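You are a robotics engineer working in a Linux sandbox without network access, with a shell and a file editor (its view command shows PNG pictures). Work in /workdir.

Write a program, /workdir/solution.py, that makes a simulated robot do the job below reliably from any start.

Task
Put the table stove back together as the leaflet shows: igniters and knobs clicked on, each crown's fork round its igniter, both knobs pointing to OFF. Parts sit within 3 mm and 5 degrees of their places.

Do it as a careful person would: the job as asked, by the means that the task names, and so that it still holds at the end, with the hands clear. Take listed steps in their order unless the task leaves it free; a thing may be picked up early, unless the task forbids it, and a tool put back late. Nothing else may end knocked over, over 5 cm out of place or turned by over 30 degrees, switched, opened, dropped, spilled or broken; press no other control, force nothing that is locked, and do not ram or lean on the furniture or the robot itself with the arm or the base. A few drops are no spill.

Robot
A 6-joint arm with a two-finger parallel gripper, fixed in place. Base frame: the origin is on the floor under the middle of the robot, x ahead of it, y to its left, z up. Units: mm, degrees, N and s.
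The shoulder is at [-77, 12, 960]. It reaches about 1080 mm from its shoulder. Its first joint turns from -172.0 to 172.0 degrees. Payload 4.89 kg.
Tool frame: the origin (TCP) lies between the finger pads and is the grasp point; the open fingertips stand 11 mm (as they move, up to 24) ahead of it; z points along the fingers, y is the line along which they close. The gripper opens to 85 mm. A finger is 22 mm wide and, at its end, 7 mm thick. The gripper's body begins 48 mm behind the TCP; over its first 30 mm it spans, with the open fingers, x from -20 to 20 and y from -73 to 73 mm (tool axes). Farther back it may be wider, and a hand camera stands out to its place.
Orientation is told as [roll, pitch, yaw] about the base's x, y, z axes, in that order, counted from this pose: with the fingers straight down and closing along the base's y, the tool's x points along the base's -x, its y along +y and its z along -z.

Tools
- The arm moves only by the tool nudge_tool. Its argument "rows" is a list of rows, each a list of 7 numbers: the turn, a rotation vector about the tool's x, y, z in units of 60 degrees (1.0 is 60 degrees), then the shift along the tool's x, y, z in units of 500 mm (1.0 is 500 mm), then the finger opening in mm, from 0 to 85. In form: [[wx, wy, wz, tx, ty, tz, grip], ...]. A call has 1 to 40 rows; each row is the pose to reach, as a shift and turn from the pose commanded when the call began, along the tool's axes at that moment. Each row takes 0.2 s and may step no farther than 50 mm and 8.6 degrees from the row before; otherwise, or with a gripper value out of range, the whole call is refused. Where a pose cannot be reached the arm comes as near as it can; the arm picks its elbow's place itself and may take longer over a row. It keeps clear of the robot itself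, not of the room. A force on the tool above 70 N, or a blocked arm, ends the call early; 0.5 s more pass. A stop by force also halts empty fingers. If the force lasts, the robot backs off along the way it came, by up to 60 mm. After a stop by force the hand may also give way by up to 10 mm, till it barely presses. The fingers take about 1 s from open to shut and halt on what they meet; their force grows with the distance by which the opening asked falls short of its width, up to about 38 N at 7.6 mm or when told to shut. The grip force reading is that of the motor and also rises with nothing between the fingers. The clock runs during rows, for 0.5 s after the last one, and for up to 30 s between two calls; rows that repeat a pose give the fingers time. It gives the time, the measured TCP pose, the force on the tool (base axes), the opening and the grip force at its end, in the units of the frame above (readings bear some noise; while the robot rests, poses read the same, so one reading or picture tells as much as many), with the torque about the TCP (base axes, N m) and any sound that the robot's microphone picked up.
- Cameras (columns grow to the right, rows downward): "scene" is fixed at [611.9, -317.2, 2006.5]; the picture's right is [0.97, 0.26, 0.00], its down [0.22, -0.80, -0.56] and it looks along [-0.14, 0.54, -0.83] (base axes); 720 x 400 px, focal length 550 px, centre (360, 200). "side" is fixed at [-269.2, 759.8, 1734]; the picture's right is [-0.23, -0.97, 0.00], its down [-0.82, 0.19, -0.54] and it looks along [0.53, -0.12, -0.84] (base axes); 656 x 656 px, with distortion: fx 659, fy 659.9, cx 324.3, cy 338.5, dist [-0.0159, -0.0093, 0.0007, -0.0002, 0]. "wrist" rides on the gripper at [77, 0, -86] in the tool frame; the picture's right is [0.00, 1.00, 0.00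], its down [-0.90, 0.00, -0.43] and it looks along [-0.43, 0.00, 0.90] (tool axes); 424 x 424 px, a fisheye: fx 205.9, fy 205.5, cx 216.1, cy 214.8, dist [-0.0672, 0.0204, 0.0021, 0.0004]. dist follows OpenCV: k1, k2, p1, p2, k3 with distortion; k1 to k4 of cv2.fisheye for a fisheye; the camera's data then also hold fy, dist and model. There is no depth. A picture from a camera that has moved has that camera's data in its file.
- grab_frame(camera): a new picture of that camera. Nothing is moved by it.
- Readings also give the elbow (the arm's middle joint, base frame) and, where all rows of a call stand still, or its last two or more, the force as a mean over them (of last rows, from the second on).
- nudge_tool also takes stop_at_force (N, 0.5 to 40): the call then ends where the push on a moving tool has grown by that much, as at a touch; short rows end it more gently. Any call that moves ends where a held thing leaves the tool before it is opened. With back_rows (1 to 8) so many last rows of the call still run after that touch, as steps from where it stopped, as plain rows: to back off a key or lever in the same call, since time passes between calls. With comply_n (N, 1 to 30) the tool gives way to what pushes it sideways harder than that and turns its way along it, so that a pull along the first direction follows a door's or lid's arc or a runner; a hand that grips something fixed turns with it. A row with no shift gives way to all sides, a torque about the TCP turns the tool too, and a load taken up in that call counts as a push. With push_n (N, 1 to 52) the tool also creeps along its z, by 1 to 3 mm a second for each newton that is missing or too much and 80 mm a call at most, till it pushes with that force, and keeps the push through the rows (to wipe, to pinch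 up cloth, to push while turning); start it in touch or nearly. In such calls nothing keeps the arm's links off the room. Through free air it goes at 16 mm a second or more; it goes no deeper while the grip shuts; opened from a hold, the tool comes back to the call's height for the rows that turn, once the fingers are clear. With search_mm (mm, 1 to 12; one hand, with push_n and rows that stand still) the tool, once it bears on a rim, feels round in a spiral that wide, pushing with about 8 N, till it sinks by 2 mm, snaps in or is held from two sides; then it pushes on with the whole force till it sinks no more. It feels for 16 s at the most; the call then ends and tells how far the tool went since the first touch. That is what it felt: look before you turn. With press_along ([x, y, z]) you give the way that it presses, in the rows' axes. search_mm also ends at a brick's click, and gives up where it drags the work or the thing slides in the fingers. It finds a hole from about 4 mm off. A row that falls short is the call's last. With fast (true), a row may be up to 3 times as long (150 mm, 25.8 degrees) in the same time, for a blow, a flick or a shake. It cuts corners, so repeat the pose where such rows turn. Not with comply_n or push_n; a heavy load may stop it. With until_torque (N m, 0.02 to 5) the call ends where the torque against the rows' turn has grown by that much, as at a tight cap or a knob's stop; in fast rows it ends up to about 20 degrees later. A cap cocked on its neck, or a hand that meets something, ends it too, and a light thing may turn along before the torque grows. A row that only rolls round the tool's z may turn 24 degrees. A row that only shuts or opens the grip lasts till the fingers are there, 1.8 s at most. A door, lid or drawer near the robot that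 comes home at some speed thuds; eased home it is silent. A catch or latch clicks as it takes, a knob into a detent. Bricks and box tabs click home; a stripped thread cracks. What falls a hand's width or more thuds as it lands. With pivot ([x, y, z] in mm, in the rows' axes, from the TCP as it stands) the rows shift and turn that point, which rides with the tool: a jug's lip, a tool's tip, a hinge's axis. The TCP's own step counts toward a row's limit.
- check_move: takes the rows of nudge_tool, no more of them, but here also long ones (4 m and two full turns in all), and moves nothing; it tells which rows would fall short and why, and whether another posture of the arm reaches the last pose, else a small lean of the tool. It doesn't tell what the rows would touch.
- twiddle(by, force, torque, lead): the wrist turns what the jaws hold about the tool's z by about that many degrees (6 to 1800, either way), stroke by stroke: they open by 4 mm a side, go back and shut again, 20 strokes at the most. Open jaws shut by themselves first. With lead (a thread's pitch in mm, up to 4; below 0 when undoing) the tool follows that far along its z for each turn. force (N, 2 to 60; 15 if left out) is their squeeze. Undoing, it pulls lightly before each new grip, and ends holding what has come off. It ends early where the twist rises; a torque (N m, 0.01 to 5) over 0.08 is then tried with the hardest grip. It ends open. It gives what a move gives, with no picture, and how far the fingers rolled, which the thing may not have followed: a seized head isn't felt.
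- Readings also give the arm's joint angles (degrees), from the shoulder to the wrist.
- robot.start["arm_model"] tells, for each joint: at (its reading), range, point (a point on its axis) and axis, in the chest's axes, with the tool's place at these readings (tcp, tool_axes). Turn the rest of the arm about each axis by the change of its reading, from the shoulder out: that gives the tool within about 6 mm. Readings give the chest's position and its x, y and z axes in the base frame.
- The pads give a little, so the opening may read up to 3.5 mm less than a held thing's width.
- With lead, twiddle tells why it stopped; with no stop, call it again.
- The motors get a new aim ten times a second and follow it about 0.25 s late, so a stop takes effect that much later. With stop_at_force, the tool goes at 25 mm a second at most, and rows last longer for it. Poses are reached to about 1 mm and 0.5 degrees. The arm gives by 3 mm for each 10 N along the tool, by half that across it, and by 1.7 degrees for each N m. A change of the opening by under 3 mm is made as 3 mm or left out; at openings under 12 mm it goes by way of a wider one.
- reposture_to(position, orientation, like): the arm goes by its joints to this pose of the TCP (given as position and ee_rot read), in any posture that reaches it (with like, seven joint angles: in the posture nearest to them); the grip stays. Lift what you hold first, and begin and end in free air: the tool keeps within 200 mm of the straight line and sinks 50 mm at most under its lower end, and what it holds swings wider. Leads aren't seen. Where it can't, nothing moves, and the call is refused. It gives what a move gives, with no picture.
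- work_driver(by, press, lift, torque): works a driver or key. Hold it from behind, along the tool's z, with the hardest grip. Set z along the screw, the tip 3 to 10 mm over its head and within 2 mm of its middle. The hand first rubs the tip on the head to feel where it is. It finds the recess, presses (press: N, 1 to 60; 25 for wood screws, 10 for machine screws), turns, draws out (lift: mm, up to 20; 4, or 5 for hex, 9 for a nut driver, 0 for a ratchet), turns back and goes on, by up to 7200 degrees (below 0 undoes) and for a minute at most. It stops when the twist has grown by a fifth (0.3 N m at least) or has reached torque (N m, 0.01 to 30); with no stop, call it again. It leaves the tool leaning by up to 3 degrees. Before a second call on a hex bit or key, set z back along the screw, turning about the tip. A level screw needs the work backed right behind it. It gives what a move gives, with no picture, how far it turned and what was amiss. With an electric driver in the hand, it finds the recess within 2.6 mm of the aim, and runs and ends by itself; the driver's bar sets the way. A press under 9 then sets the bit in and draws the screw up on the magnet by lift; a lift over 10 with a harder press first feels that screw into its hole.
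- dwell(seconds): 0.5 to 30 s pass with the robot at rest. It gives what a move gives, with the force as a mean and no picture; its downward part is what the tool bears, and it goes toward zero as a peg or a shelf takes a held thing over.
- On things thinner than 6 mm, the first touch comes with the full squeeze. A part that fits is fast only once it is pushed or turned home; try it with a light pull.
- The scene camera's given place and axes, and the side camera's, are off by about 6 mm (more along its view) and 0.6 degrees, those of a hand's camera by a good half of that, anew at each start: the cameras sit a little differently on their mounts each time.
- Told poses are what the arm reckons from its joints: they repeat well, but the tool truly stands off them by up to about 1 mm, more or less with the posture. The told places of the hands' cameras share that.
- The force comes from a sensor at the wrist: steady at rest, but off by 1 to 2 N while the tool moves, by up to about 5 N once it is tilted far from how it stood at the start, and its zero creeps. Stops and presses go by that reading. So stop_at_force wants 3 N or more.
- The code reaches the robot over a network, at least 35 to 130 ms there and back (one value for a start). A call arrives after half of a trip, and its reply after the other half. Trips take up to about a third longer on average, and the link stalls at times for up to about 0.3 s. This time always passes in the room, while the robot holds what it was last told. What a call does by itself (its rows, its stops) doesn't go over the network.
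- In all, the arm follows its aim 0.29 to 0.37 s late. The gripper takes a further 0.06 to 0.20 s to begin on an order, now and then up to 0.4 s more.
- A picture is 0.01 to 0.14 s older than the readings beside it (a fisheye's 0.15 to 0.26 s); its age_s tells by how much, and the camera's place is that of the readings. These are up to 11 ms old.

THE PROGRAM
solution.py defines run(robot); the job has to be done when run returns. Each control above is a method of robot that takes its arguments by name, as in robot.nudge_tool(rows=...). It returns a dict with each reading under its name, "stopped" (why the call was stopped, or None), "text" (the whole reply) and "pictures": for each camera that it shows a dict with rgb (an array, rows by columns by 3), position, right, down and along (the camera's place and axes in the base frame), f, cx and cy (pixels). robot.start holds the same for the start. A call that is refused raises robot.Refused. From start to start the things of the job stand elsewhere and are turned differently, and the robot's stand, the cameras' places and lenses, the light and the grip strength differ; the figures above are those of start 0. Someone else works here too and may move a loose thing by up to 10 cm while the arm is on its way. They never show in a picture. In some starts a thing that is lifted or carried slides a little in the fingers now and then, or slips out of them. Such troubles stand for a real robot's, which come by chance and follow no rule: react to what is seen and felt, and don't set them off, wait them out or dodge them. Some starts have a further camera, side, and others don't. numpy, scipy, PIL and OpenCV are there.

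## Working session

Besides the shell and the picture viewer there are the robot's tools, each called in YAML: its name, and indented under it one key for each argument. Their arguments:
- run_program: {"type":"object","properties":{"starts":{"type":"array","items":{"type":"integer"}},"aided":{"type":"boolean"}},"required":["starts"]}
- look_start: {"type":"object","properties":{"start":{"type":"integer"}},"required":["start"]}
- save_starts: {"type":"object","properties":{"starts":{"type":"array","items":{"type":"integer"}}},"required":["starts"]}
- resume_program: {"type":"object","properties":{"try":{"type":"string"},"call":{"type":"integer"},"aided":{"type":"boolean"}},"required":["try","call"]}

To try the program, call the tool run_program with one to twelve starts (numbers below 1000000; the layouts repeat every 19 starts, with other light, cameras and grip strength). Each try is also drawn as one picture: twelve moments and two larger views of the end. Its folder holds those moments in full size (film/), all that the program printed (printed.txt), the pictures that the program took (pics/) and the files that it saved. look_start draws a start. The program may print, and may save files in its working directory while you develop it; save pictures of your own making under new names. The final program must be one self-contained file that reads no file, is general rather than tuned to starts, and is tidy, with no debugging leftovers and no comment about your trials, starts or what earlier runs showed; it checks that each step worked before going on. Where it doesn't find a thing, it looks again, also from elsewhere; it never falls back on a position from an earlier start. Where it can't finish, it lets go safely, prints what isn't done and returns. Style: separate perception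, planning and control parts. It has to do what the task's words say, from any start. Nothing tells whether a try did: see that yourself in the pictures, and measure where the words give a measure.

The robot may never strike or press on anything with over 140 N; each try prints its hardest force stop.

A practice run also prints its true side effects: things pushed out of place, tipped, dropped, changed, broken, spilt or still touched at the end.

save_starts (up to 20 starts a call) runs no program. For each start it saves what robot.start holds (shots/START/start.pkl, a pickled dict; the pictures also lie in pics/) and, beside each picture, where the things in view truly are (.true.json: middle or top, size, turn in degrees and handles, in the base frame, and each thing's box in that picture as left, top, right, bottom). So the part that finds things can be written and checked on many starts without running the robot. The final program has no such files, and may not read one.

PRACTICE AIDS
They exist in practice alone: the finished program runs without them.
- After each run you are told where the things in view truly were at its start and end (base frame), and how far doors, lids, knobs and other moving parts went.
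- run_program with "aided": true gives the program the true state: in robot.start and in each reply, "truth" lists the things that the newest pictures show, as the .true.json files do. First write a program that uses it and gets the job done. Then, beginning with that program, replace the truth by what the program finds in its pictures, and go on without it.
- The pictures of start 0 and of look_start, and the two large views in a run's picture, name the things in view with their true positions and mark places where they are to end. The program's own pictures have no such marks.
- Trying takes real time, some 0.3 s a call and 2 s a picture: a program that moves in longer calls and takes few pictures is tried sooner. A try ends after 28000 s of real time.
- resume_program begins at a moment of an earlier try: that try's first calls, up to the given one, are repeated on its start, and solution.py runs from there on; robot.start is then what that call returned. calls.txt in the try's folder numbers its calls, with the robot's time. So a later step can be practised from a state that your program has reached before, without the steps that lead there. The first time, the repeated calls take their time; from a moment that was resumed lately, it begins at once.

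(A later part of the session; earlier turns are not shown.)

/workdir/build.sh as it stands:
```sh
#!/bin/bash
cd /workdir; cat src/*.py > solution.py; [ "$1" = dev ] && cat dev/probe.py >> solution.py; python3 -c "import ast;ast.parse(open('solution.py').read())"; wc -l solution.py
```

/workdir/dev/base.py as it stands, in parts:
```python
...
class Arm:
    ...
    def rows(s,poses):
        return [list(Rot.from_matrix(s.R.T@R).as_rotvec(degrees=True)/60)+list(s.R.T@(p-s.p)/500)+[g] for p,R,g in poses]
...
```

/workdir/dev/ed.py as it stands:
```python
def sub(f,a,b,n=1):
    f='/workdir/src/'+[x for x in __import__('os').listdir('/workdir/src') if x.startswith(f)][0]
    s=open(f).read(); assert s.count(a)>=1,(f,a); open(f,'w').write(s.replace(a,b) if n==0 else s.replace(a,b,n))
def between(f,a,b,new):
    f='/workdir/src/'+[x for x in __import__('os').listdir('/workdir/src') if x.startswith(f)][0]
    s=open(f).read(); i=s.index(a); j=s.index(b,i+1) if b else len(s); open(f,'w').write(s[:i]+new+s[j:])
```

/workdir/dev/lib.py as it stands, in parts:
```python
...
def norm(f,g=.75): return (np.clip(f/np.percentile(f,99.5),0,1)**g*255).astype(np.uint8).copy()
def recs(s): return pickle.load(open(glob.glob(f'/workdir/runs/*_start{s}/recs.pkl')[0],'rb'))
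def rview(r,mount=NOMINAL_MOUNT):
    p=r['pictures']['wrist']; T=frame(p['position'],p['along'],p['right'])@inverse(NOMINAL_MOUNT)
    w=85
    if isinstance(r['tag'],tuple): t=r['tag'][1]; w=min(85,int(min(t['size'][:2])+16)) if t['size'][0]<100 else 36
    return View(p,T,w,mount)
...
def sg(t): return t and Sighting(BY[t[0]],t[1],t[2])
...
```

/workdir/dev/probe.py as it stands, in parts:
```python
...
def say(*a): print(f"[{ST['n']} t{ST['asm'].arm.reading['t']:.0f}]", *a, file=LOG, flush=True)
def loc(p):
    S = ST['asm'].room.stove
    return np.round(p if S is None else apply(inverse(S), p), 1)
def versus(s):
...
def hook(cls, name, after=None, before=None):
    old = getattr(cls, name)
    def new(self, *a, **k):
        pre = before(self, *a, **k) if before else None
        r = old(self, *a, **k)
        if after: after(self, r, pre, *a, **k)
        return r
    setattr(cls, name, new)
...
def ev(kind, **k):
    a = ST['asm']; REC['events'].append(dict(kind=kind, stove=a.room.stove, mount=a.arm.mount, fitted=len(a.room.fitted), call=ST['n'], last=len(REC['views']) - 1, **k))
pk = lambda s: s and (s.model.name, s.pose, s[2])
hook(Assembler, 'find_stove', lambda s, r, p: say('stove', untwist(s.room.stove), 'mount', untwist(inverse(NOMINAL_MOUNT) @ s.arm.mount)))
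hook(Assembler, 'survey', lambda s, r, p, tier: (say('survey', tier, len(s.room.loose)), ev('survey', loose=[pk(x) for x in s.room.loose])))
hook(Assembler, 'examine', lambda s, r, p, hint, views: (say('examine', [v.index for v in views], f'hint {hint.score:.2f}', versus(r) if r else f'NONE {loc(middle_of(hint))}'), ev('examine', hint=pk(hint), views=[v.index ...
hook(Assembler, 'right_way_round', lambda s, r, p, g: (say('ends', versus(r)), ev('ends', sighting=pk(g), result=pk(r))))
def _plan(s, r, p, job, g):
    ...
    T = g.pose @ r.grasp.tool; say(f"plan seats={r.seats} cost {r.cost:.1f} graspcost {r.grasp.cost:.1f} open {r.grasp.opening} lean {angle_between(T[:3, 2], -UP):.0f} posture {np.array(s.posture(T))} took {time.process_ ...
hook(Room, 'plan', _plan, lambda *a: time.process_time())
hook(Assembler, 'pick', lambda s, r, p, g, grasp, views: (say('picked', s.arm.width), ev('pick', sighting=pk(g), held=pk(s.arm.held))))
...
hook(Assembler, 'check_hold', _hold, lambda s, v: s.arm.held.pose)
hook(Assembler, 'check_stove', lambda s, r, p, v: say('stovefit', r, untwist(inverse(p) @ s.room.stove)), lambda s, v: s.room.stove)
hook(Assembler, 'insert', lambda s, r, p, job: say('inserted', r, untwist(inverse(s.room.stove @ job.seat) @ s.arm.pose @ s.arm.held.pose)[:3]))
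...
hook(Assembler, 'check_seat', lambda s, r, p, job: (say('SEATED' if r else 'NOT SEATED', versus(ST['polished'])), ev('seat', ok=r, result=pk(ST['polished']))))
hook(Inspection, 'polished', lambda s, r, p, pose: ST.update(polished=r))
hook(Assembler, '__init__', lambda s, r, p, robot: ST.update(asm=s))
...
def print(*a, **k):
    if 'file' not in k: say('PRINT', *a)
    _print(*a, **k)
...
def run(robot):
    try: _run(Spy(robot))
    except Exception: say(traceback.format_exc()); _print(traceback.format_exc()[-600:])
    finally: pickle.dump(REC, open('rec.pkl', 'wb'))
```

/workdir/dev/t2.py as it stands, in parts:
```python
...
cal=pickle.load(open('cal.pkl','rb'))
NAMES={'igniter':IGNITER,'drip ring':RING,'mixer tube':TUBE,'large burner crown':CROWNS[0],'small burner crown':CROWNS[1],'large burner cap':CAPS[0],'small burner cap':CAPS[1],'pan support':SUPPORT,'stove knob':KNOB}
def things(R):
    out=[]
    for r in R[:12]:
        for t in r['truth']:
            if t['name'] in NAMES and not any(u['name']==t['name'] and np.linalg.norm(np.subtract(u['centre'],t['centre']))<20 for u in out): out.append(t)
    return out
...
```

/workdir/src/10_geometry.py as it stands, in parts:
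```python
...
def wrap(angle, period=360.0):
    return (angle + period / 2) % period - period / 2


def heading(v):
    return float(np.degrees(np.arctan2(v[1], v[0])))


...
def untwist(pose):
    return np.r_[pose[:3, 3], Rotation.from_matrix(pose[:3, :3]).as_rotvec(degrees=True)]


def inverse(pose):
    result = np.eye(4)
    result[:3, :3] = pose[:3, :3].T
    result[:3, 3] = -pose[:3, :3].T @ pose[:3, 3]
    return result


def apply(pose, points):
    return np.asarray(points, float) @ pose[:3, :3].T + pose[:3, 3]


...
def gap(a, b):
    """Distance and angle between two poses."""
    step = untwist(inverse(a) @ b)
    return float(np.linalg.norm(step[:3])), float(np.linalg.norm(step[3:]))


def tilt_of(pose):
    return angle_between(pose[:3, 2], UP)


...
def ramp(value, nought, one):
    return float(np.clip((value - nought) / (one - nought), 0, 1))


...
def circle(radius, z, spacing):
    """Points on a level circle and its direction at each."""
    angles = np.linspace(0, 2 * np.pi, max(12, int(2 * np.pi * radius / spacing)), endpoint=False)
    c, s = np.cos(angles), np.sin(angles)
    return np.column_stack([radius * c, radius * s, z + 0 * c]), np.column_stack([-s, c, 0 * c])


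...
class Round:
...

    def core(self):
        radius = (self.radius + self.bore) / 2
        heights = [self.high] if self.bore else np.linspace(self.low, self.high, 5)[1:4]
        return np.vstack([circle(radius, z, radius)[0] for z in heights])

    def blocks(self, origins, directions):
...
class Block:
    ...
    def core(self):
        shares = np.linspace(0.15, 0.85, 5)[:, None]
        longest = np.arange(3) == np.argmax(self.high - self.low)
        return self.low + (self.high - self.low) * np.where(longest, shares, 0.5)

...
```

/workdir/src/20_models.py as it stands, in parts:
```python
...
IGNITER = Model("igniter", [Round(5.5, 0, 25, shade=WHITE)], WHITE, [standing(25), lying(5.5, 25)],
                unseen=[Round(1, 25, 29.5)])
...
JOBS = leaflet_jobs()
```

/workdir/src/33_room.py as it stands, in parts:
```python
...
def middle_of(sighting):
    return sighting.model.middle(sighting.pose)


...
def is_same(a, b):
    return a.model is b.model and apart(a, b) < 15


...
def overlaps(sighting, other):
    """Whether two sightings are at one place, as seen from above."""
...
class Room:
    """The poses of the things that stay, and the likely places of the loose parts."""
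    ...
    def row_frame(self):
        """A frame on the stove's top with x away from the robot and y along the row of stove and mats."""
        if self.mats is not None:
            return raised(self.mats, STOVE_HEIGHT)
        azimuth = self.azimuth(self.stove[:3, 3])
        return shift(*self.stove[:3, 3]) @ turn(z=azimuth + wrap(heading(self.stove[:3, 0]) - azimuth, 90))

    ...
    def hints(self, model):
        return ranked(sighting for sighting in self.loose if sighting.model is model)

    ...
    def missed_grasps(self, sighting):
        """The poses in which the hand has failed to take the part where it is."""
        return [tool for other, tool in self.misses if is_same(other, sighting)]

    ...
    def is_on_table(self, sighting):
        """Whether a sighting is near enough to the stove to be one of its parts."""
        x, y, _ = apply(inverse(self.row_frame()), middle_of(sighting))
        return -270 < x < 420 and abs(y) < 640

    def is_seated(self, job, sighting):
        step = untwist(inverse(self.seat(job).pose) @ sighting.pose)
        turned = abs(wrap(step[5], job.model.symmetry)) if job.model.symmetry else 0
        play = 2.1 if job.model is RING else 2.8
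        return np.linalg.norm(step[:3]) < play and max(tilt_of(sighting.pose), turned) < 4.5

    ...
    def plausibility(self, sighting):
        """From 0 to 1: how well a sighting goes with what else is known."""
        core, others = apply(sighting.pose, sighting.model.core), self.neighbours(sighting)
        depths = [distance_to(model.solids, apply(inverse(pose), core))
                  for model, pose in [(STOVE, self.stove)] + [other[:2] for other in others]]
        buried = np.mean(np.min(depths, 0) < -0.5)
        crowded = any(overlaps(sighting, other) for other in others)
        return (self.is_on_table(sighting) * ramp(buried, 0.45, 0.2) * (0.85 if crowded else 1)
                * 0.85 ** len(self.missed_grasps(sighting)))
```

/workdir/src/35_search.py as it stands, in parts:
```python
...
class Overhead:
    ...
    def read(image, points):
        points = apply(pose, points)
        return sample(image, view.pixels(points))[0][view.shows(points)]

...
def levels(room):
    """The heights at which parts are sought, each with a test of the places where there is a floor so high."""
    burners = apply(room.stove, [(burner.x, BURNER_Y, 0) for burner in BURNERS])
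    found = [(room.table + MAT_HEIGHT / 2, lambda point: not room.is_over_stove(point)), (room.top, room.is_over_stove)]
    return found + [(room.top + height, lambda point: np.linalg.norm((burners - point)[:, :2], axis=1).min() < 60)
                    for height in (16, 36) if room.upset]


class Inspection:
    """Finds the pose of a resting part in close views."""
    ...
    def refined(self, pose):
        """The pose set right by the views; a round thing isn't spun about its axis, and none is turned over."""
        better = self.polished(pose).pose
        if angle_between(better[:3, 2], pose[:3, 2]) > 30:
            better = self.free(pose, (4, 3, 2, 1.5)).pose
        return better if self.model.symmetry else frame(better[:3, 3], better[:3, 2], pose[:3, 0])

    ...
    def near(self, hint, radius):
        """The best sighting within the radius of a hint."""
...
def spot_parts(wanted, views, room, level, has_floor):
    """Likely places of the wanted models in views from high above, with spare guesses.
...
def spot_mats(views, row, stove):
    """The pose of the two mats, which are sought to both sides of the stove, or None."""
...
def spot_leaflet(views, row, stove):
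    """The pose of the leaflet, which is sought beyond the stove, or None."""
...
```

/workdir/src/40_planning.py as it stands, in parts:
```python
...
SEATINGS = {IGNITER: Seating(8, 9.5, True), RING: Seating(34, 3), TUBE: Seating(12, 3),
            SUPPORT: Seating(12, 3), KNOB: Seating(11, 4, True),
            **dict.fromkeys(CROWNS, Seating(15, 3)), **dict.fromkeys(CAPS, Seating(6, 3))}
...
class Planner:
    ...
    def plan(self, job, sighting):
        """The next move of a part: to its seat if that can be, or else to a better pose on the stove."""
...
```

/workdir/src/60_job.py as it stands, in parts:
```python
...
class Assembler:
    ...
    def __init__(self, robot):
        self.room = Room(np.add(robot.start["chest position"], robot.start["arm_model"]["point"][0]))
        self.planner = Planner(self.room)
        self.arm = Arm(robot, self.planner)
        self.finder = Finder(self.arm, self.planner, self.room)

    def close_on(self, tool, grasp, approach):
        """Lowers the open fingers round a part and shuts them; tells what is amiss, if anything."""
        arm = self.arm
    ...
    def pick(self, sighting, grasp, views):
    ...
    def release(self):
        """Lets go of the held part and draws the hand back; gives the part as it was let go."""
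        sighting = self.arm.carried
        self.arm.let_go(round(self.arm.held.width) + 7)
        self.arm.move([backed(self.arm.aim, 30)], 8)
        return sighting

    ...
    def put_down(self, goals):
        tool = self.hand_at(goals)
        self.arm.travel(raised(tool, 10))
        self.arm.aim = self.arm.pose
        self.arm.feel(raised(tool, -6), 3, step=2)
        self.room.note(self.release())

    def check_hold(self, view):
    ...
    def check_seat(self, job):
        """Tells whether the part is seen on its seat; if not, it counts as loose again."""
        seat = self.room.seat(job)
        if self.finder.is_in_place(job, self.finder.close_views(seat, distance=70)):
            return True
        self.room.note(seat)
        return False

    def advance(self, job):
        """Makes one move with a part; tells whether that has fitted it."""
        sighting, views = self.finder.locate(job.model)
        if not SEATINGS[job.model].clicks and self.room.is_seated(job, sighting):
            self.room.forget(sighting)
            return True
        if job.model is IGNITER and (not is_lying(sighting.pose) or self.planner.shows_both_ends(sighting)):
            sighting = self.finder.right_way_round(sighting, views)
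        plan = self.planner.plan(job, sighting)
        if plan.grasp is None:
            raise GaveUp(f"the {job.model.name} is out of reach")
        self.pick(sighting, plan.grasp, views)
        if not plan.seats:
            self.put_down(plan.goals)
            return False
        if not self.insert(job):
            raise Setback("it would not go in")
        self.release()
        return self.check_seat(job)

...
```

```bash
cd /workdir && python3 - <<'E'
exec(open('/workdir/dev/ed.py').read())
sub('10','''    def core(self):
        radius = (self.radius + self.bore) / 2
        heights = [self.high] if self.bore else np.linspace(self.low, self.high, 5)[1:4]
        return np.vstack([circle(radius, z, radius)[0] for z in heights])
''','''    def core(self):
        """Points well inside."""
        radius = (self.radius + self.bore) / 2
        return np.vstack([circle(radius, z, radius)[0] for z in np.linspace(self.low, self.high, 5)[1:4]])
''')
sub('33','''        crowded = any(overlaps(sighting, other) for other in others)
        return (self.is_on_table(sighting) * ramp(buried, 0.45, 0.2) * (0.85 if crowded else 1)
                * 0.85 ** len(self.missed_grasps(sighting)))
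''','''        twins = [other for other in others if is_same(sighting, other) and (sighting.pose - other.pose)[2, 3] < 6]
        if twins or not self.is_on_table(sighting):
            return 0.0
        doubts = any(overlaps(sighting, other) for other in others) + len(self.missed_grasps(sighting))
        return ramp(buried, 0.45, 0.2) * 0.85 ** doubts
''')
sub('60','''        if not SEATINGS[job.model].clicks and self.room.is_seated(job, sighting):''','''        if self.room.is_seated(job, sighting) and (job in self.pressed_home or not SEATINGS[job.model].clicks):''')
sub('60','''        self.pick(sighting, plan.grasp, views)
''','''        self.pressed_home.discard(job)
        self.pick(sighting, plan.grasp, views)
''')
sub('60','''        self.release()
        return self.check_seat(job)''','''        self.pressed_home.add(job)
        self.release()
        return self.check_seat(job)''')
sub('60','''self.planner, self.room)

    def close_on''','''self.planner, self.room)
        self.pressed_home = set()

    def close_on''')
s=open('dev/probe.py').read()
s=s.replace("hook(Assembler, 'find_stove'","hook(Finder, 'find_stove'").replace("hook(Assembler, 'survey', lambda s, r, p, tier:","hook(Finder, 'survey', lambda s, r, p, tier, **k:").replace("say('survey', tier, len(s.room.loose))","say('survey', tier, len(s.room.loose), 'mats', s.room.mats is not None, 'leaflet', s.room.leaflet is not None)")
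s=s.replace("hook(Assembler, 'examine'","hook(Finder, 'examine'").replace("versus(r) if r else f'NONE {loc(middle_of(hint))}')","versus(r) if r.score > .15 else f'NONE {loc(middle_of(hint))}', f'{time.process_time() - p:.0f}s')").replace("result=pk(r))))\nhook(Assembler, 'right_way_round', lambda s, r, p, g:","result=pk(r))), lambda *a: time.process_time())\nhook(Finder, 'right_way_round', lambda s, r, p, g, views:")
s=s.replace("hook(Room, 'plan'","hook(Planner, 'plan'").replace("hook(Assembler, 'check_stove'","hook(Finder, 'check_stove'").replace("hook(Inspection, 'polished', lambda s, r, p, pose:","hook(Inspection, 'on_seat', lambda s, r, p, job:")
s=s.replace("mount=a.arm.mount, fitted=len(a.room.fitted),","mount=a.arm.mount, mats=a.room.mats, leaflet=a.room.leaflet, upset=a.room.upset, others=[pk(x) for x in a.room.loose], jobs=[j.name for j in a.room.fitted], fitted=len(a.room.fitted),")
s=s.replace("    finally: pickle.dump","    finally:\n        pickle.dump")
s=s.replace("say('stovefit', r, untwist(inverse(p) @ s.room.stove))","(not r or gap(p, s.room.stove)[0] > .8) and say('stovefit', r, untwist(inverse(p) @ s.room.stove))")
open('dev/probe.py','w').write(s)
open('dev/lib.py','a').write('''
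def room_at(e):
    room=Room(np.array([-77,12,960.])); room.stove=e['stove']; room.mats=e.get('mats'); room.leaflet=e.get('leaflet'); room.upset=e.get('upset',False)
    room.loose=[sg(x) for x in e.get('others',[])]; room.fitted=[j for j in JOBS if j.name in e['jobs']] if 'jobs' in e else JOBS[:e['fitted']]
    return room
''')
E
./build.sh dev; cd dev; cat > t8.py <<'E'
__name__='x'; exec(open('t2.py').read())
W=[j.model for j in JOBS]; rows={}; out={}
for s in eval(sys.argv[1]):
    R=recs(s); m,S=cal[s]; V=[rview(r,m) for r in [R[1]]+R[8:12]]; T=things(R); t0=time.time()
    room=Room(np.array([60,0,960.])); room.stove=S; room.mats=spot_mats(V,room.row_frame(),S); room.leaflet=spot_leaflet(V,room.row_frame(),S)
    room.loose=F=spot_parts(W,V,room,*levels(room)[0]); line=[]
    out[s]=(room.mats,room.leaflet,[(f.model.name,f.pose,f.score) for f in F])
    for name,M in NAMES.items():
        own=[f for f in F if f.model is M]; ok=[any(t['name']==name and np.linalg.norm(middle_of(f)-t['centre'])<13 for t in T) for f in own]; n=W.count(M)
        tr=min([f.score for f,o in zip(own,ok) if o]+[1]); fa=max([f.score for f,o in zip(own,ok) if not o]+[0])
        if sum(ok[:n])<n or tr-fa<.1 or tr<.4: line.append(name+':'+' '.join(f"{'T' if o else 'f'}{f.score:.2f}" for f,o in zip(own,ok)))
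    print(s,room.mats is not None,room.leaflet is not None,round(time.time()-t0),' | '.join(line))
    for k in range(12,len(R),3):
        t=R[k]['tag'][1]
        if t['name'] not in NAMES or (s,k)==(31,12): continue
        M=NAMES[t['name']]; V=[rview(r,m) for r in R[k:k+3]]; t0=time.time()
        hint=min(room.hints(M),key=lambda h:np.linalg.norm(middle_of(h)-t['centre']))
        f=Inspection(M,V[:2],room).near(hint,20); dt=time.time()-t0; g=Inspection(M,V,room).refined(f.pose)
        cen=lambda p:apply(p,(M.hull.min(0)*[1,1,0]+M.hull.max(0)*[1,1,0]+[0,0,M.height])/2)
        e=cen(g)-t['centre']; tl=min(tilt_of(g),180-tilt_of(g)); y=wrap(heading(g[:3,0])-t['yaw'],M.symmetry) if M.symmetry else 0
        d=np.linalg.norm(cen(f.pose)-cen(g))
        rows.setdefault(M.name,[]).append([*e,tl-t['tilt'],y,f.score,d,dt])
        if np.abs(e).max()>(3.5 if M is IGNITER else 2.2) or abs(tl-t['tilt'])>3 or abs(y)>2.5 or d>1 or f.score<.45: print('   ',s,k,M.name,t['tilt'],np.array(rows[M.name][-1]))
for n,a in rows.items(): a=np.array(a); print(n,len(a),'mean',a.mean(0)[:5],'sd',a.std(0)[:5],'score',a[:,5].min().round(2),'t',a[:,7].max().round(1))
pickle.dump(out,open(f'survey{s}.pkl','wb'))
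E
python3 t8.py "range(19,28)" > /tmp/a.txt 2>&1 & python3 t8.py "range(28,38)" > /tmp/b.txt 2>&1; wait; cat /tmp/a.txt /tmp/b.txt
```

```text
1958 solution.py
19 True True 14 
    19 12 igniter 90 [-2.13 -2.89  0.75 -0.    0.    0.39  0.12  1.16]
20 True True 14 stove knob:T0.48 T0.37 f0.30
    20 18 small cap 5 [ 0.64  0.38  0.09 -0.68  0.    0.85  1.11  1.34]
    20 24 pan support 5 [ 1.33 -0.12  2.6   0.08 -0.45  0.79  0.19  4.64]
21 True True 14 
22 True True 13 
    22 18 small cap 0 [ 0.75 -0.29 -1.52  0.01  0.    0.19  0.48  1.17]
23 True True 15 igniter:T0.60 T0.38 f0.37 f0.35 f0.35 | stove knob:T0.57 T0.37
    23 18 igniter 67 [ 1.16 -1.33  0.88  0.24  0.    0.42  0.49  1.65]
24 True True 14 
25 True True 14 
26 True True 14 
27 True True 15 
    27 18 igniter 90 [ 0.41 -2.64  0.59 -0.    0.    0.42  0.11  1.43]
    27 21 large cap 23 [-0.5   0.06 -2.25 -1.21  0.    0.73  0.11  1.44]
igniter 15 mean [ 0.26 -0.63  0.74  0.02  0.  ] sd [1.18 1.66 0.41 0.06 0.  ] score 0.39 t 1.6
mixer tube 3 mean [-0.33 -0.31  0.    0.02  0.  ] sd [0.75 0.85 0.14 0.   0.  ] score 0.62 t 1.7
small cap 6 mean [ 0.48 -0.07 -0.87 -0.15  0.  ] sd [0.93 0.48 0.58 0.26 0.  ] score 0.19 t 1.3
pan support 4 mean [ 0.4  -0.12  1.56 -0.08  0.01] sd [0.67 0.56 0.6  0.28 0.31] score 0.67 t 4.7
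knob 7 mean [-0.03  0.08  0.79 -0.12  0.21] sd [0.75 0.82 0.34 0.51 0.64] score 0.69 t 9.5
drip ring 5 mean [ 0.44  0.61 -0.65  0.09  0.  ] sd [0.58 0.64 0.14 0.04 0.  ] score 0.46 t 12.6
small crown 1 mean [-0.21  0.4   0.37  0.02 -0.22] sd [0. 0. 0. 0. 0.] score 0.51 t 14.8
large cap 3 mean [-0.09 -0.59 -1.53 -0.39  0.  ] sd [1.01 0.51 0.51 0.58 0.  ] score 0.73 t 1.4
large crown 1 mean [-0.56  0.39  0.33  0.01 -0.11] sd [0. 0. 0. 0. 0.] score 0.49 t 13.6
28 True True 14 
29 True True 15 stove knob:T0.62 T0.43 f0.35 f0.32
    29 15 igniter 90 [ 2.32  0.19  0.9  -0.    0.    0.37  0.32  1.27]
    29 21 pan support 4 [ 0.29  0.11  2.43 -0.09  0.46  0.77  0.83  4.71]
    29 24 knob 20 [  5.96   2.34  -4.75 -19.99 128.     0.19   9.57   8.2 ]
30 True True 13 igniter:T0.65 T0.47 f0.39 f0.38 f0.36
    30 18 igniter 63 [-1.84  1.98  0.52 -4.56  0.    0.61  0.08  1.62]
31 True True 16 igniter:T0.62 T0.45 f0.40 f0.36 f0.35
    31 15 igniter 90 [ 0.51  1.39  0.55 -0.    0.    0.43  0.83  1.38]
32 True True 15 igniter:T0.66 T0.45 f0.40 f0.37 f0.34
    32 12 pan support 0 [-0.62  1.64  2.77  0.13 -0.    0.63  0.57  4.83]
    32 24 pan support 0 [ 0.59  1.76  2.31  0.1  -0.52  0.78  0.39  5.  ]
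33 True True 16 
    33 12 drip ring 0 [-0.05  0.26 -1.19  0.09  0.    0.44  0.22  9.71]
34 True True 14 
    34 12 knob 24 [-0.25 -0.06  3.7   0.06  0.06  0.51  0.44 10.54]
35 True True 14 
    35 24 pan support 4 [ 0.58 -0.6   1.96 -0.49  0.43  0.61  1.45  4.96]
36 True True 14 
37 True True 14 
mixer tube 4 mean [ 0.26 -0.23 -0.4   0.02  0.  ] sd [0.42 0.46 0.3  0.   0.  ] score 0.55 t 1.4
large crown 4 mean [ 0.26 -0.58  0.72  0.02  0.22] sd [0.31 0.29 0.27 0.01 0.12] score 0.52 t 13.9
igniter 16 mean [-0.2  -0.28  0.52 -0.29  0.  ] sd [1.35 1.68 0.83 1.1  0.  ] score 0.37 t 1.7
pan support 5 mean [ 0.22  0.6   2.18 -0.    0.04] sd [0.44 0.93 0.47 0.28 0.37] score 0.61 t 5.0
knob 9 mean [ 0.73  0.07  0.68 -2.35 14.46] sd [ 1.97  1.02  2.14  6.27 40.15] score 0.19 t 10.5
small crown 6 mean [ 0.25 -0.43  0.38  0.01  0.09] sd [0.57 0.55 0.43 0.01 0.39] score 0.56 t 18.6
drip ring 4 mean [ 0.08 -0.01 -1.21  0.08  0.  ] sd [0.45 0.34 0.43 0.01 0.  ] score 0.44 t 11.8
small cap 1 mean [ 0.29 -0.77 -0.37 -0.21  0.  ] sd [0. 0. 0. 0. 0.] score 0.8 t 1.1
```

```bash
cd /workdir && wc -l src/*.py dev/*.py && cat src/00_head.py src/10_geometry.py src/20_models.py
```

```text
    12 src/00_head.py
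   229 src/10_geometry.py
   172 src/20_models.py
   184 src/30_vision.py
   162 src/33_room.py
   334 src/35_search.py
   346 src/40_planning.py
   118 src/50_arm.py
   325 src/60_job.py
    83 dev/base.py
    26 dev/base2.py
    12 dev/c1.py
     4 dev/c2.py
    12 dev/c3.py
    98 dev/core0.py
    22 dev/e1.py
    27 dev/e2.py
    25 dev/e3.py
    17 dev/e4.py
    31 dev/e5.py
    51 dev/e6.py
    37 dev/e7.py
    40 dev/e8.py
    18 dev/e9.py
     6 dev/ed.py
    11 dev/leaf.py
    39 dev/lib.py
    22 dev/m1.py
    34 dev/m2.py
    16 dev/m3.py
    16 dev/m4.py
    22 dev/m5.py
    76 dev/probe.py
    13 dev/t1.py
     7 dev/t10.py
    11 dev/t11.py
     6 dev/t12.py
     5 dev/t13.py
    16 dev/t14.py
     8 dev/t15.py
    23 dev/t16.py
     7 dev/t17.py
    11 dev/t18.py
     9 dev/t19.py
    26 dev/t2.py
    23 dev/t20.py
    38 dev/t21.py
     7 dev/t22.py
    19 dev/t23.py
    11 dev/t24.py
     8 dev/t25.py
     9 dev/t26.py
    31 dev/t27.py
    12 dev/t28.py
    17 dev/t29.py
    10 dev/t3.py
    20 dev/t30.py
     8 dev/t31.py
     3 dev/t32.py
     5 dev/t33.py
     8 dev/t34.py
    10 dev/t35.py
    19 dev/t36.py
    34 dev/t4.py
    17 dev/t5.py
    12 dev/t6.py
    17 dev/t7.py
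    25 dev/t8.py
    17 dev/t9.py
     9 dev/v8.py
    14 dev/viz.py
  3172 total
"""Reassembles a two-burner table stove as its leaflet shows."""

import re
from collections import namedtuple
from contextlib import suppress
from functools import lru_cache
from itertools import combinations, product

import cv2
import numpy as np
from scipy.spatial.transform import Rotation

# ======================================================================================
# Geometry
# ======================================================================================

UP = np.array([0.0, 0.0, 1.0])


def unit(v):
    v = np.asarray(v, float)
    return v / (np.linalg.norm(v, axis=-1, keepdims=True) + 1e-12)


def wrap(angle, period=360.0):
    return (angle + period / 2) % period - period / 2


def heading(v):
    return float(np.degrees(np.arctan2(v[1], v[0])))


def angle_between(a, b):
    return float(np.degrees(np.arccos(np.clip(unit(a) @ unit(b), -1, 1))))


def shift(x=0.0, y=0.0, z=0.0):
    pose = np.eye(4)
    pose[:3, 3] = x, y, z
    return pose


def turn(x=0.0, y=0.0, z=0.0):
    """The pose turned by a rotation vector in degrees."""
    pose = np.eye(4)
    pose[:3, :3] = cv2.Rodrigues(np.radians([x, y, z]).astype(float))[0]
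    return pose


def twist(step):
    """A pose from three shifts and a rotation vector."""
    return shift(*step[:3]) @ turn(*step[3:])


def untwist(pose):
    return np.r_[pose[:3, 3], Rotation.from_matrix(pose[:3, :3]).as_rotvec(degrees=True)]


def inverse(pose):
    result = np.eye(4)
    result[:3, :3] = pose[:3, :3].T
    result[:3, 3] = -pose[:3, :3].T @ pose[:3, 3]
    return result


def apply(pose, points):
    return np.asarray(points, float) @ pose[:3, :3].T + pose[:3, 3]


def frame(origin, z, x):
    """The pose at origin with the given z axis, and its x axis as near to x as can be."""
    z = unit(z)
    y = unit(np.cross(z, x))
    pose = shift(*origin)
    pose[:3, :3] = np.column_stack([np.cross(y, z), y, z])
    return pose


def blend(a, b, share):
    return a @ twist(untwist(inverse(a) @ b) * share)


def gap(a, b):
    """Distance and angle between two poses."""
    step = untwist(inverse(a) @ b)
    return float(np.linalg.norm(step[:3])), float(np.linalg.norm(step[3:]))


def tilt_of(pose):
    return angle_between(pose[:3, 2], UP)


def raised(pose, height):
    return shift(z=height) @ pose


def spins(step):
    return [turn(z=angle) for angle in range(0, 360, step)]


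def ramp(value, nought, one):
    return float(np.clip((value - nought) / (one - nought), 0, 1))


def is_lying(pose):
    return 45 < tilt_of(pose) < 135


def slab_span(origins, directions, low, high):
    """Where rays enter and leave the space between low and high, axis by axis."""
    directions = np.where(np.abs(directions) < 1e-9, 1e-9, directions)
    a, b = (low - origins) / directions, (high - origins) / directions
    return np.minimum(a, b), np.maximum(a, b)


def circle_span(origins, directions, radius):
    """Where rays enter and leave an endless cylinder round the z axis."""
    a = np.sum(directions[:, :2] ** 2, 1) + 1e-12
    b = np.sum(origins[:, :2] * directions[:, :2], 1)
    square = b * b - a * (np.sum(origins[:, :2] ** 2, 1) - radius ** 2)
    root = np.sqrt(np.maximum(square, 0))
    return (np.where(square > 0, (-b - root) / a, np.inf),
            np.where(square > 0, (-b + root) / a, np.inf))


def circle(radius, z, spacing):
    """Points on a level circle and its direction at each."""
    angles = np.linspace(0, 2 * np.pi, max(12, int(2 * np.pi * radius / spacing)), endpoint=False)
    c, s = np.cos(angles), np.sin(angles)
    return np.column_stack([radius * c, radius * s, z + 0 * c]), np.column_stack([-s, c, 0 * c])


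def segment(a, b, spacing):
    """Points on a line, clear of its ends, and its direction at each."""
    a, b = np.asarray(a, float), np.asarray(b, float)
    count = max(1, int(np.linalg.norm(b - a) / spacing))
    shares = (np.arange(count) + 1.0) / (count + 1)
    return a + shares[:, None] * (b - a), np.tile(unit(b - a), (count, 1))


class Round:
    """An upright cylinder, with or without a bore."""

    def __init__(self, radius, low, high, bore=0.0, at=(0.0, 0.0), shade=None, spacing=None):
        self.radius, self.low, self.high, self.bore = radius, low, high, bore
        self.top = high
        self.pose, self.shade, self.spacing = shift(*at), shade, spacing

    def edges(self, eye, spacing):
        lines = [circle(self.radius, self.high, spacing)]
        if self.bore:
            lines.append(circle(self.bore, self.high, spacing))
        if self.high > self.low:
            lines.append(circle(self.radius, self.low, spacing))
            if self.bore:
                lines.append(circle(self.bore, self.low, spacing))
            distance = np.hypot(*eye[:2])
            if distance > 1.5 * self.radius:
                for side in (-1, 1):
                    angle = np.arctan2(eye[1], eye[0]) + side * np.arccos(self.radius / distance)
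                    x, y = self.radius * np.cos(angle), self.radius * np.sin(angle)
                    lines.append(segment([x, y, self.low], [x, y, self.high], spacing))
        return lines

    def core(self):
        """Points well inside."""
        radius = (self.radius + self.bore) / 2
        return np.vstack([circle(radius, z, radius)[0] for z in np.linspace(self.low, self.high, 5)[1:4]])

    def blocks(self, origins, directions):
        start, end = slab_span(origins[:, 2], directions[:, 2], self.low, self.high)
        enter, leave = circle_span(origins, directions, self.radius)
        start, end = np.maximum(np.maximum(start, enter), 0), np.minimum(end, leave)
        if not self.bore:
            return end >= start
        enter, leave = circle_span(origins, directions, self.bore)
        return (np.minimum(end, enter) >= start) | (end >= np.maximum(start, leave))

    def distance(self, points):
        radial = np.hypot(points[:, 0], points[:, 1])
        sideways = radial - self.radius
        if self.bore:
            sideways = np.maximum(sideways, self.bore - radial)
        excess = np.column_stack([sideways, np.maximum(self.low - points[:, 2], points[:, 2] - self.high)])
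        return np.linalg.norm(np.maximum(excess, 0), axis=1) + np.minimum(excess.max(1), 0)


class Lip(Round):
    """A wall round a bore, of which only some circles (radius, height) show as edges."""

    def __init__(self, radius, low, high, bore, circles):
        super().__init__(radius, low, high, bore)
        self.circles = circles

    def edges(self, eye, spacing):
        return [circle(radius, z, spacing) for radius, z in self.circles]


class Block:
    """A box between two corners."""

    def __init__(self, low, high, pose=np.eye(4), shade=None, spacing=None):
        self.low, self.high = np.minimum(low, high).astype(float), np.maximum(low, high).astype(float)
        self.top = self.high[2]
        self.pose, self.shade, self.spacing = pose, shade, spacing

    def edges(self, eye, spacing):
        return self.lines(spacing)

    @lru_cache(maxsize=None)
    def lines(self, spacing):
        corners = list(product(*zip(self.low, self.high)))
        return [segment(a, b, spacing) for a, b in combinations(sorted(set(corners)), 2)
                if sum(p != q for p, q in zip(a, b)) == 1]

    def core(self):
        shares = np.linspace(0.15, 0.85, 5)[:, None]
        longest = np.arange(3) == np.argmax(self.high - self.low)
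        return self.low + (self.high - self.low) * np.where(longest, shares, 0.5)

    def blocks(self, origins, directions):
        start, end = slab_span(origins, directions, self.low, self.high)
        return end.min(1) >= np.maximum(start.max(1), 0)

    def distance(self, points):
        excess = np.maximum(self.low - points, points - self.high)
        return np.linalg.norm(np.maximum(excess, 0), axis=1) + np.minimum(excess.max(1), 0)


def blocked(solids, origins, directions):
    """Which rays meet one of the solids."""
    result = np.zeros(len(origins), bool)
    for solid in solids:
        back = inverse(solid.pose)
        result |= solid.blocks(apply(back, origins), directions @ back[:3, :3].T)
    return result


def distance_to(solids, points):
    return np.min([solid.distance(apply(inverse(solid.pose), points)) for solid in solids], 0)


# ======================================================================================
# Models (mm). A part's origin is the middle of its underside, its z points up when fitted.
# The stove's origin is the middle of its top, its x points to the small burner, its y to the back.
# ======================================================================================

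BLACK, WHITE, BRASS, METAL = "black", "white", "brass", "metal"

STOVE_HALF = np.array([202.0, 127.0])
STOVE_HEIGHT = 60.0
USUAL_STOVE_TOP = 800.0
MAT_HEIGHT = 8.0
BURNER_Y, PIN_Y, SPINDLE_Y = 35.0, -1.0, -88.0
Burner = namedtuple("Burner", "name x cup_radius crown_radius")
BURNERS = (Burner("large", -100.0, 26.0, 29.0), Burner("small", 100.0, 20.0, 23.0))


def stove_solids():
    solids = [Block([*-STOVE_HALF, -STOVE_HEIGHT], [*STOVE_HALF, 0], spacing=12)]
    for burner in BURNERS:
        x = burner.x
        solids += [Round(42.3, 0, 3, at=(x, BURNER_Y), spacing=8),
                   Round(burner.cup_radius, 5, 16.5, bore=12.4, at=(x, BURNER_Y), spacing=5),
                   Round(2, 5, 12.3, at=(x, PIN_Y), shade=BRASS),
                   Round(2.9, 0, 11, at=(x, SPINDLE_Y), shade=BRASS),
                   Round(2, 0, 0, at=(x, SPINDLE_Y + 25))]
        solids += [Round(4.7, 0, 6, at=(x + dx, BURNER_Y + dy), shade=BLACK)
                   for dx, dy in product((-63.2, 63.2), repeat=2)]
    return solids


def mat_solids(margin=0):
    """The drying mats to both sides of the stove, each with its peg; x points away from the robot."""
    mats = [Block([-155 - margin, side * (220 - margin), 0], [185 + margin, side * (500 + margin), MAT_HEIGHT],
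                  spacing=8) for side in (-1, 1)]
    return mats + [Round(2 + margin, MAT_HEIGHT, 16, at=(81, side * 265)) for side in (-1, 1)]


def tip_length(opening):
    """How far the fingertips stand ahead of the TCP."""
    return np.sqrt(57.0 ** 2 - ((opening - 11) / 2) ** 2) - 32.5


@lru_cache(maxsize=None)
def hand_solids(opening):
    """The gripper and its camera in the tool frame."""
    tip, half = tip_length(opening), opening / 2
    solids = [Block([-62, -45, -220], [45, 45, -66]),
              Block([45, -22, -130], [100, 22, -76]),
              Block([-20, -45 - half * 0.66, -80], [20, 45 + half * 0.66, -48])]
    for side in (-1, 1):
        solids += [Block([-11, side * half, tip - 38], [11, side * (half + 7), tip]),
                   Block([-8, side * half, tip - 38], [8, side * (half + 13), tip - 8]),
                   Block([-14, side * (half + 2), tip - 70], [14, side * (half + 30), tip - 30])]
    return solids


@lru_cache(maxsize=None)
def hand_points(opening):
    return np.vstack([line[0] for solid in hand_solids(opening) for line in solid.lines(5)]
                     + [list(product(*zip(solid.low, solid.high))) for solid in hand_solids(opening)])


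def crown_solids(radius):
    fork = [Block([side * 6.5, 3 - radius, 3], [side * 10.4, -41, 7], shade=METAL) for side in (-1, 1)]
    return [Round(radius, 0, 20.7, bore=13, shade=METAL)] + fork


def cap_solids(radius):
    return [Round(radius, 8, 14.4, shade=BLACK), Round(11, 0, 8, shade=BLACK)]


def support_solids():
    bars = [([-75, -75, 0], [75, -69, 8]), ([-3, -75, 8], [3, -69, 52]), ([-3, -71, 49], [3, -36, 57.5])]
    return [Block(low, high, turn(z=angle), shade=BLACK, spacing=5)
            for angle in (0, 90, 180, 270) for low, high in bars]


# A way to lie on a level surface: the pose above it, the height of the edges by which the thing
# is first spotted from above, and the turns at which those edges are tried.
Rest = namedtuple("Rest", "pose face turns")


def standing(face, turns=(0,)):
    return Rest(np.eye(4), face, turns)


def lying(radius, length):
    return Rest(shift(-length / 2, 0, radius) @ turn(y=90), radius, range(0, 180, 15))


def upturned(height, face):
    return Rest(shift(z=height) @ turn(y=180), face, (0,))


class Model:
    """A rigid thing; symmetry is the turn about z after which it is the same, 0 if it is round.

    The unseen solids take up room, but aren't sought in pictures. The rests are the usual ways for
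    the thing to lie, the spills are further ones in which a fall may leave it.
    """

    def __init__(self, name, solids, shade=None, rests=(), spills=(), symmetry=0, unseen=()):
        self.name, self.solids, self.shade, self.symmetry = name, solids, shade, symmetry
        self.rests, self.spills = list(rests), list(spills)
        clouds = [apply(solid.pose, np.vstack([line[0] for line in solid.edges(UP, 6)]))
                  for solid in (*solids, *unseen)]
        self.hull = np.vstack(clouds)
        self.starts = np.cumsum([0] + [len(cloud) for cloud in clouds[:-1]])
        self.core = np.vstack([apply(solid.pose, solid.core()) for solid in solids])
        self.height = np.vstack(clouds[:len(solids)])[:, 2].max()
        self.radius = np.hypot(self.hull[:, 0], self.hull[:, 1]).max()
        self.is_large = self.radius > 50

    def middle(self, pose):
        return apply(pose, [0, 0, self.height / 2])

    def lowest(self, pose):
        return apply(pose, self.hull)[:, 2].min()

    def resting_at(self, pose, point):
        """The pose moved so that the middle is over the point, and the lowest part level with it."""
        return shift(*(point[:2] - self.middle(pose)[:2]), point[2] - self.lowest(pose)) @ pose

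    def settled(self, pose, floor):
        """The pose tipped about the middle to the nearest way to rest, and set on the floor."""
        tip = min((tilt_of(rest.pose) - tilt_of(pose) for rest in self.rests + self.spills), key=abs)
        tipped = turn(*tip * unit(np.cross(UP, pose[:3, 2]))) @ pose
        return self.resting_at(tipped, np.r_[self.middle(pose)[:2], floor])

    def end_for_end(self, pose):
        return pose @ shift(z=self.height) @ turn(x=180)


STOVE = Model("stove", stove_solids(), rests=[standing(3, range(0, 360, 3))], symmetry=360)
MATS = Model("mats", mat_solids(), symmetry=360)
LEAFLET = Model("leaflet", [Block([0, -210, 0], [0, 210, 297], turn(y=30), spacing=10)], symmetry=360,
                unseen=[Block([0, -210, z], [0, 210, z], turn(y=30)) for z in range(30, 297, 30)])
IGNITER = Model("igniter", [Round(5.5, 0, 25, shade=WHITE)], WHITE, [standing(25), lying(5.5, 25)],
                unseen=[Round(1, 25, 29.5)])
RING = Model("drip ring", [Lip(65, 2.6, 10.6, 62, [(65.4, 11), (61.3, 2.2)]),
                           Lip(46, 0.3, 7.4, 43.6, [(43.4, 7.7), (43.5, 0)])], METAL, [standing(10)],
             unseen=[Round(65.6, 0, 0, bore=55)])
TUBE = Model("mixer tube", [Round(12, 0, 26, bore=7, shade=BRASS)], BRASS, [standing(26), lying(12, 26)])
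CROWNS = [Model(f"{burner.name} crown", crown_solids(burner.crown_radius), METAL, [standing(20.7)],
                [upturned(20.7, 20.7), lying(burner.crown_radius, 20.7)], symmetry=360) for burner in BURNERS]
CAPS = [Model(f"{burner.name} cap", cap_solids(burner.crown_radius), BLACK, [standing(12)], [upturned(14.4, 4)])
        for burner in BURNERS]
SUPPORT = Model("pan support", support_solids(), BLACK, [standing(4, range(0, 90, 3))], symmetry=90)
KNOB = Model("knob", [Round(19, 0, 12, shade=BLACK), Block([-5.8, -17.3, 12], [5.8, 17.3, 27], shade=BLACK),
                      Block([-1.7, 2.8, 27], [1.7, 17, 27.3], shade=WHITE)], BLACK, [standing(8)],
             [upturned(27.3, 22), lying(19, 27), Rest(shift(-10, 0, 22) @ turn(y=131), 18, range(0, 360, 30))],
             symmetry=360)


class Job:
    """A part and its seat on the stove."""

    def __init__(self, name, model, seat):
        self.name, self.model, self.seat = name, model, seat


def leaflet_jobs():
    """The parts and their seats on the stove, in the leaflet's order."""
    steps = [([IGNITER] * 2, PIN_Y, 5), ([RING] * 2, BURNER_Y, 0), ([TUBE] * 2, BURNER_Y, 5),
             (CROWNS, BURNER_Y, 16.7), (CAPS, BURNER_Y, 32), ([SUPPORT] * 2, BURNER_Y, 0), ([KNOB] * 2, SPINDLE_Y, 0)]
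    return [Job(f"{burner.name} burner's {model.name.removeprefix(burner.name + ' ')}", model, shift(burner.x, y, z))
            for models, y, z in steps for model, burner in zip(models, BURNERS)]


JOBS = leaflet_jobs()
```

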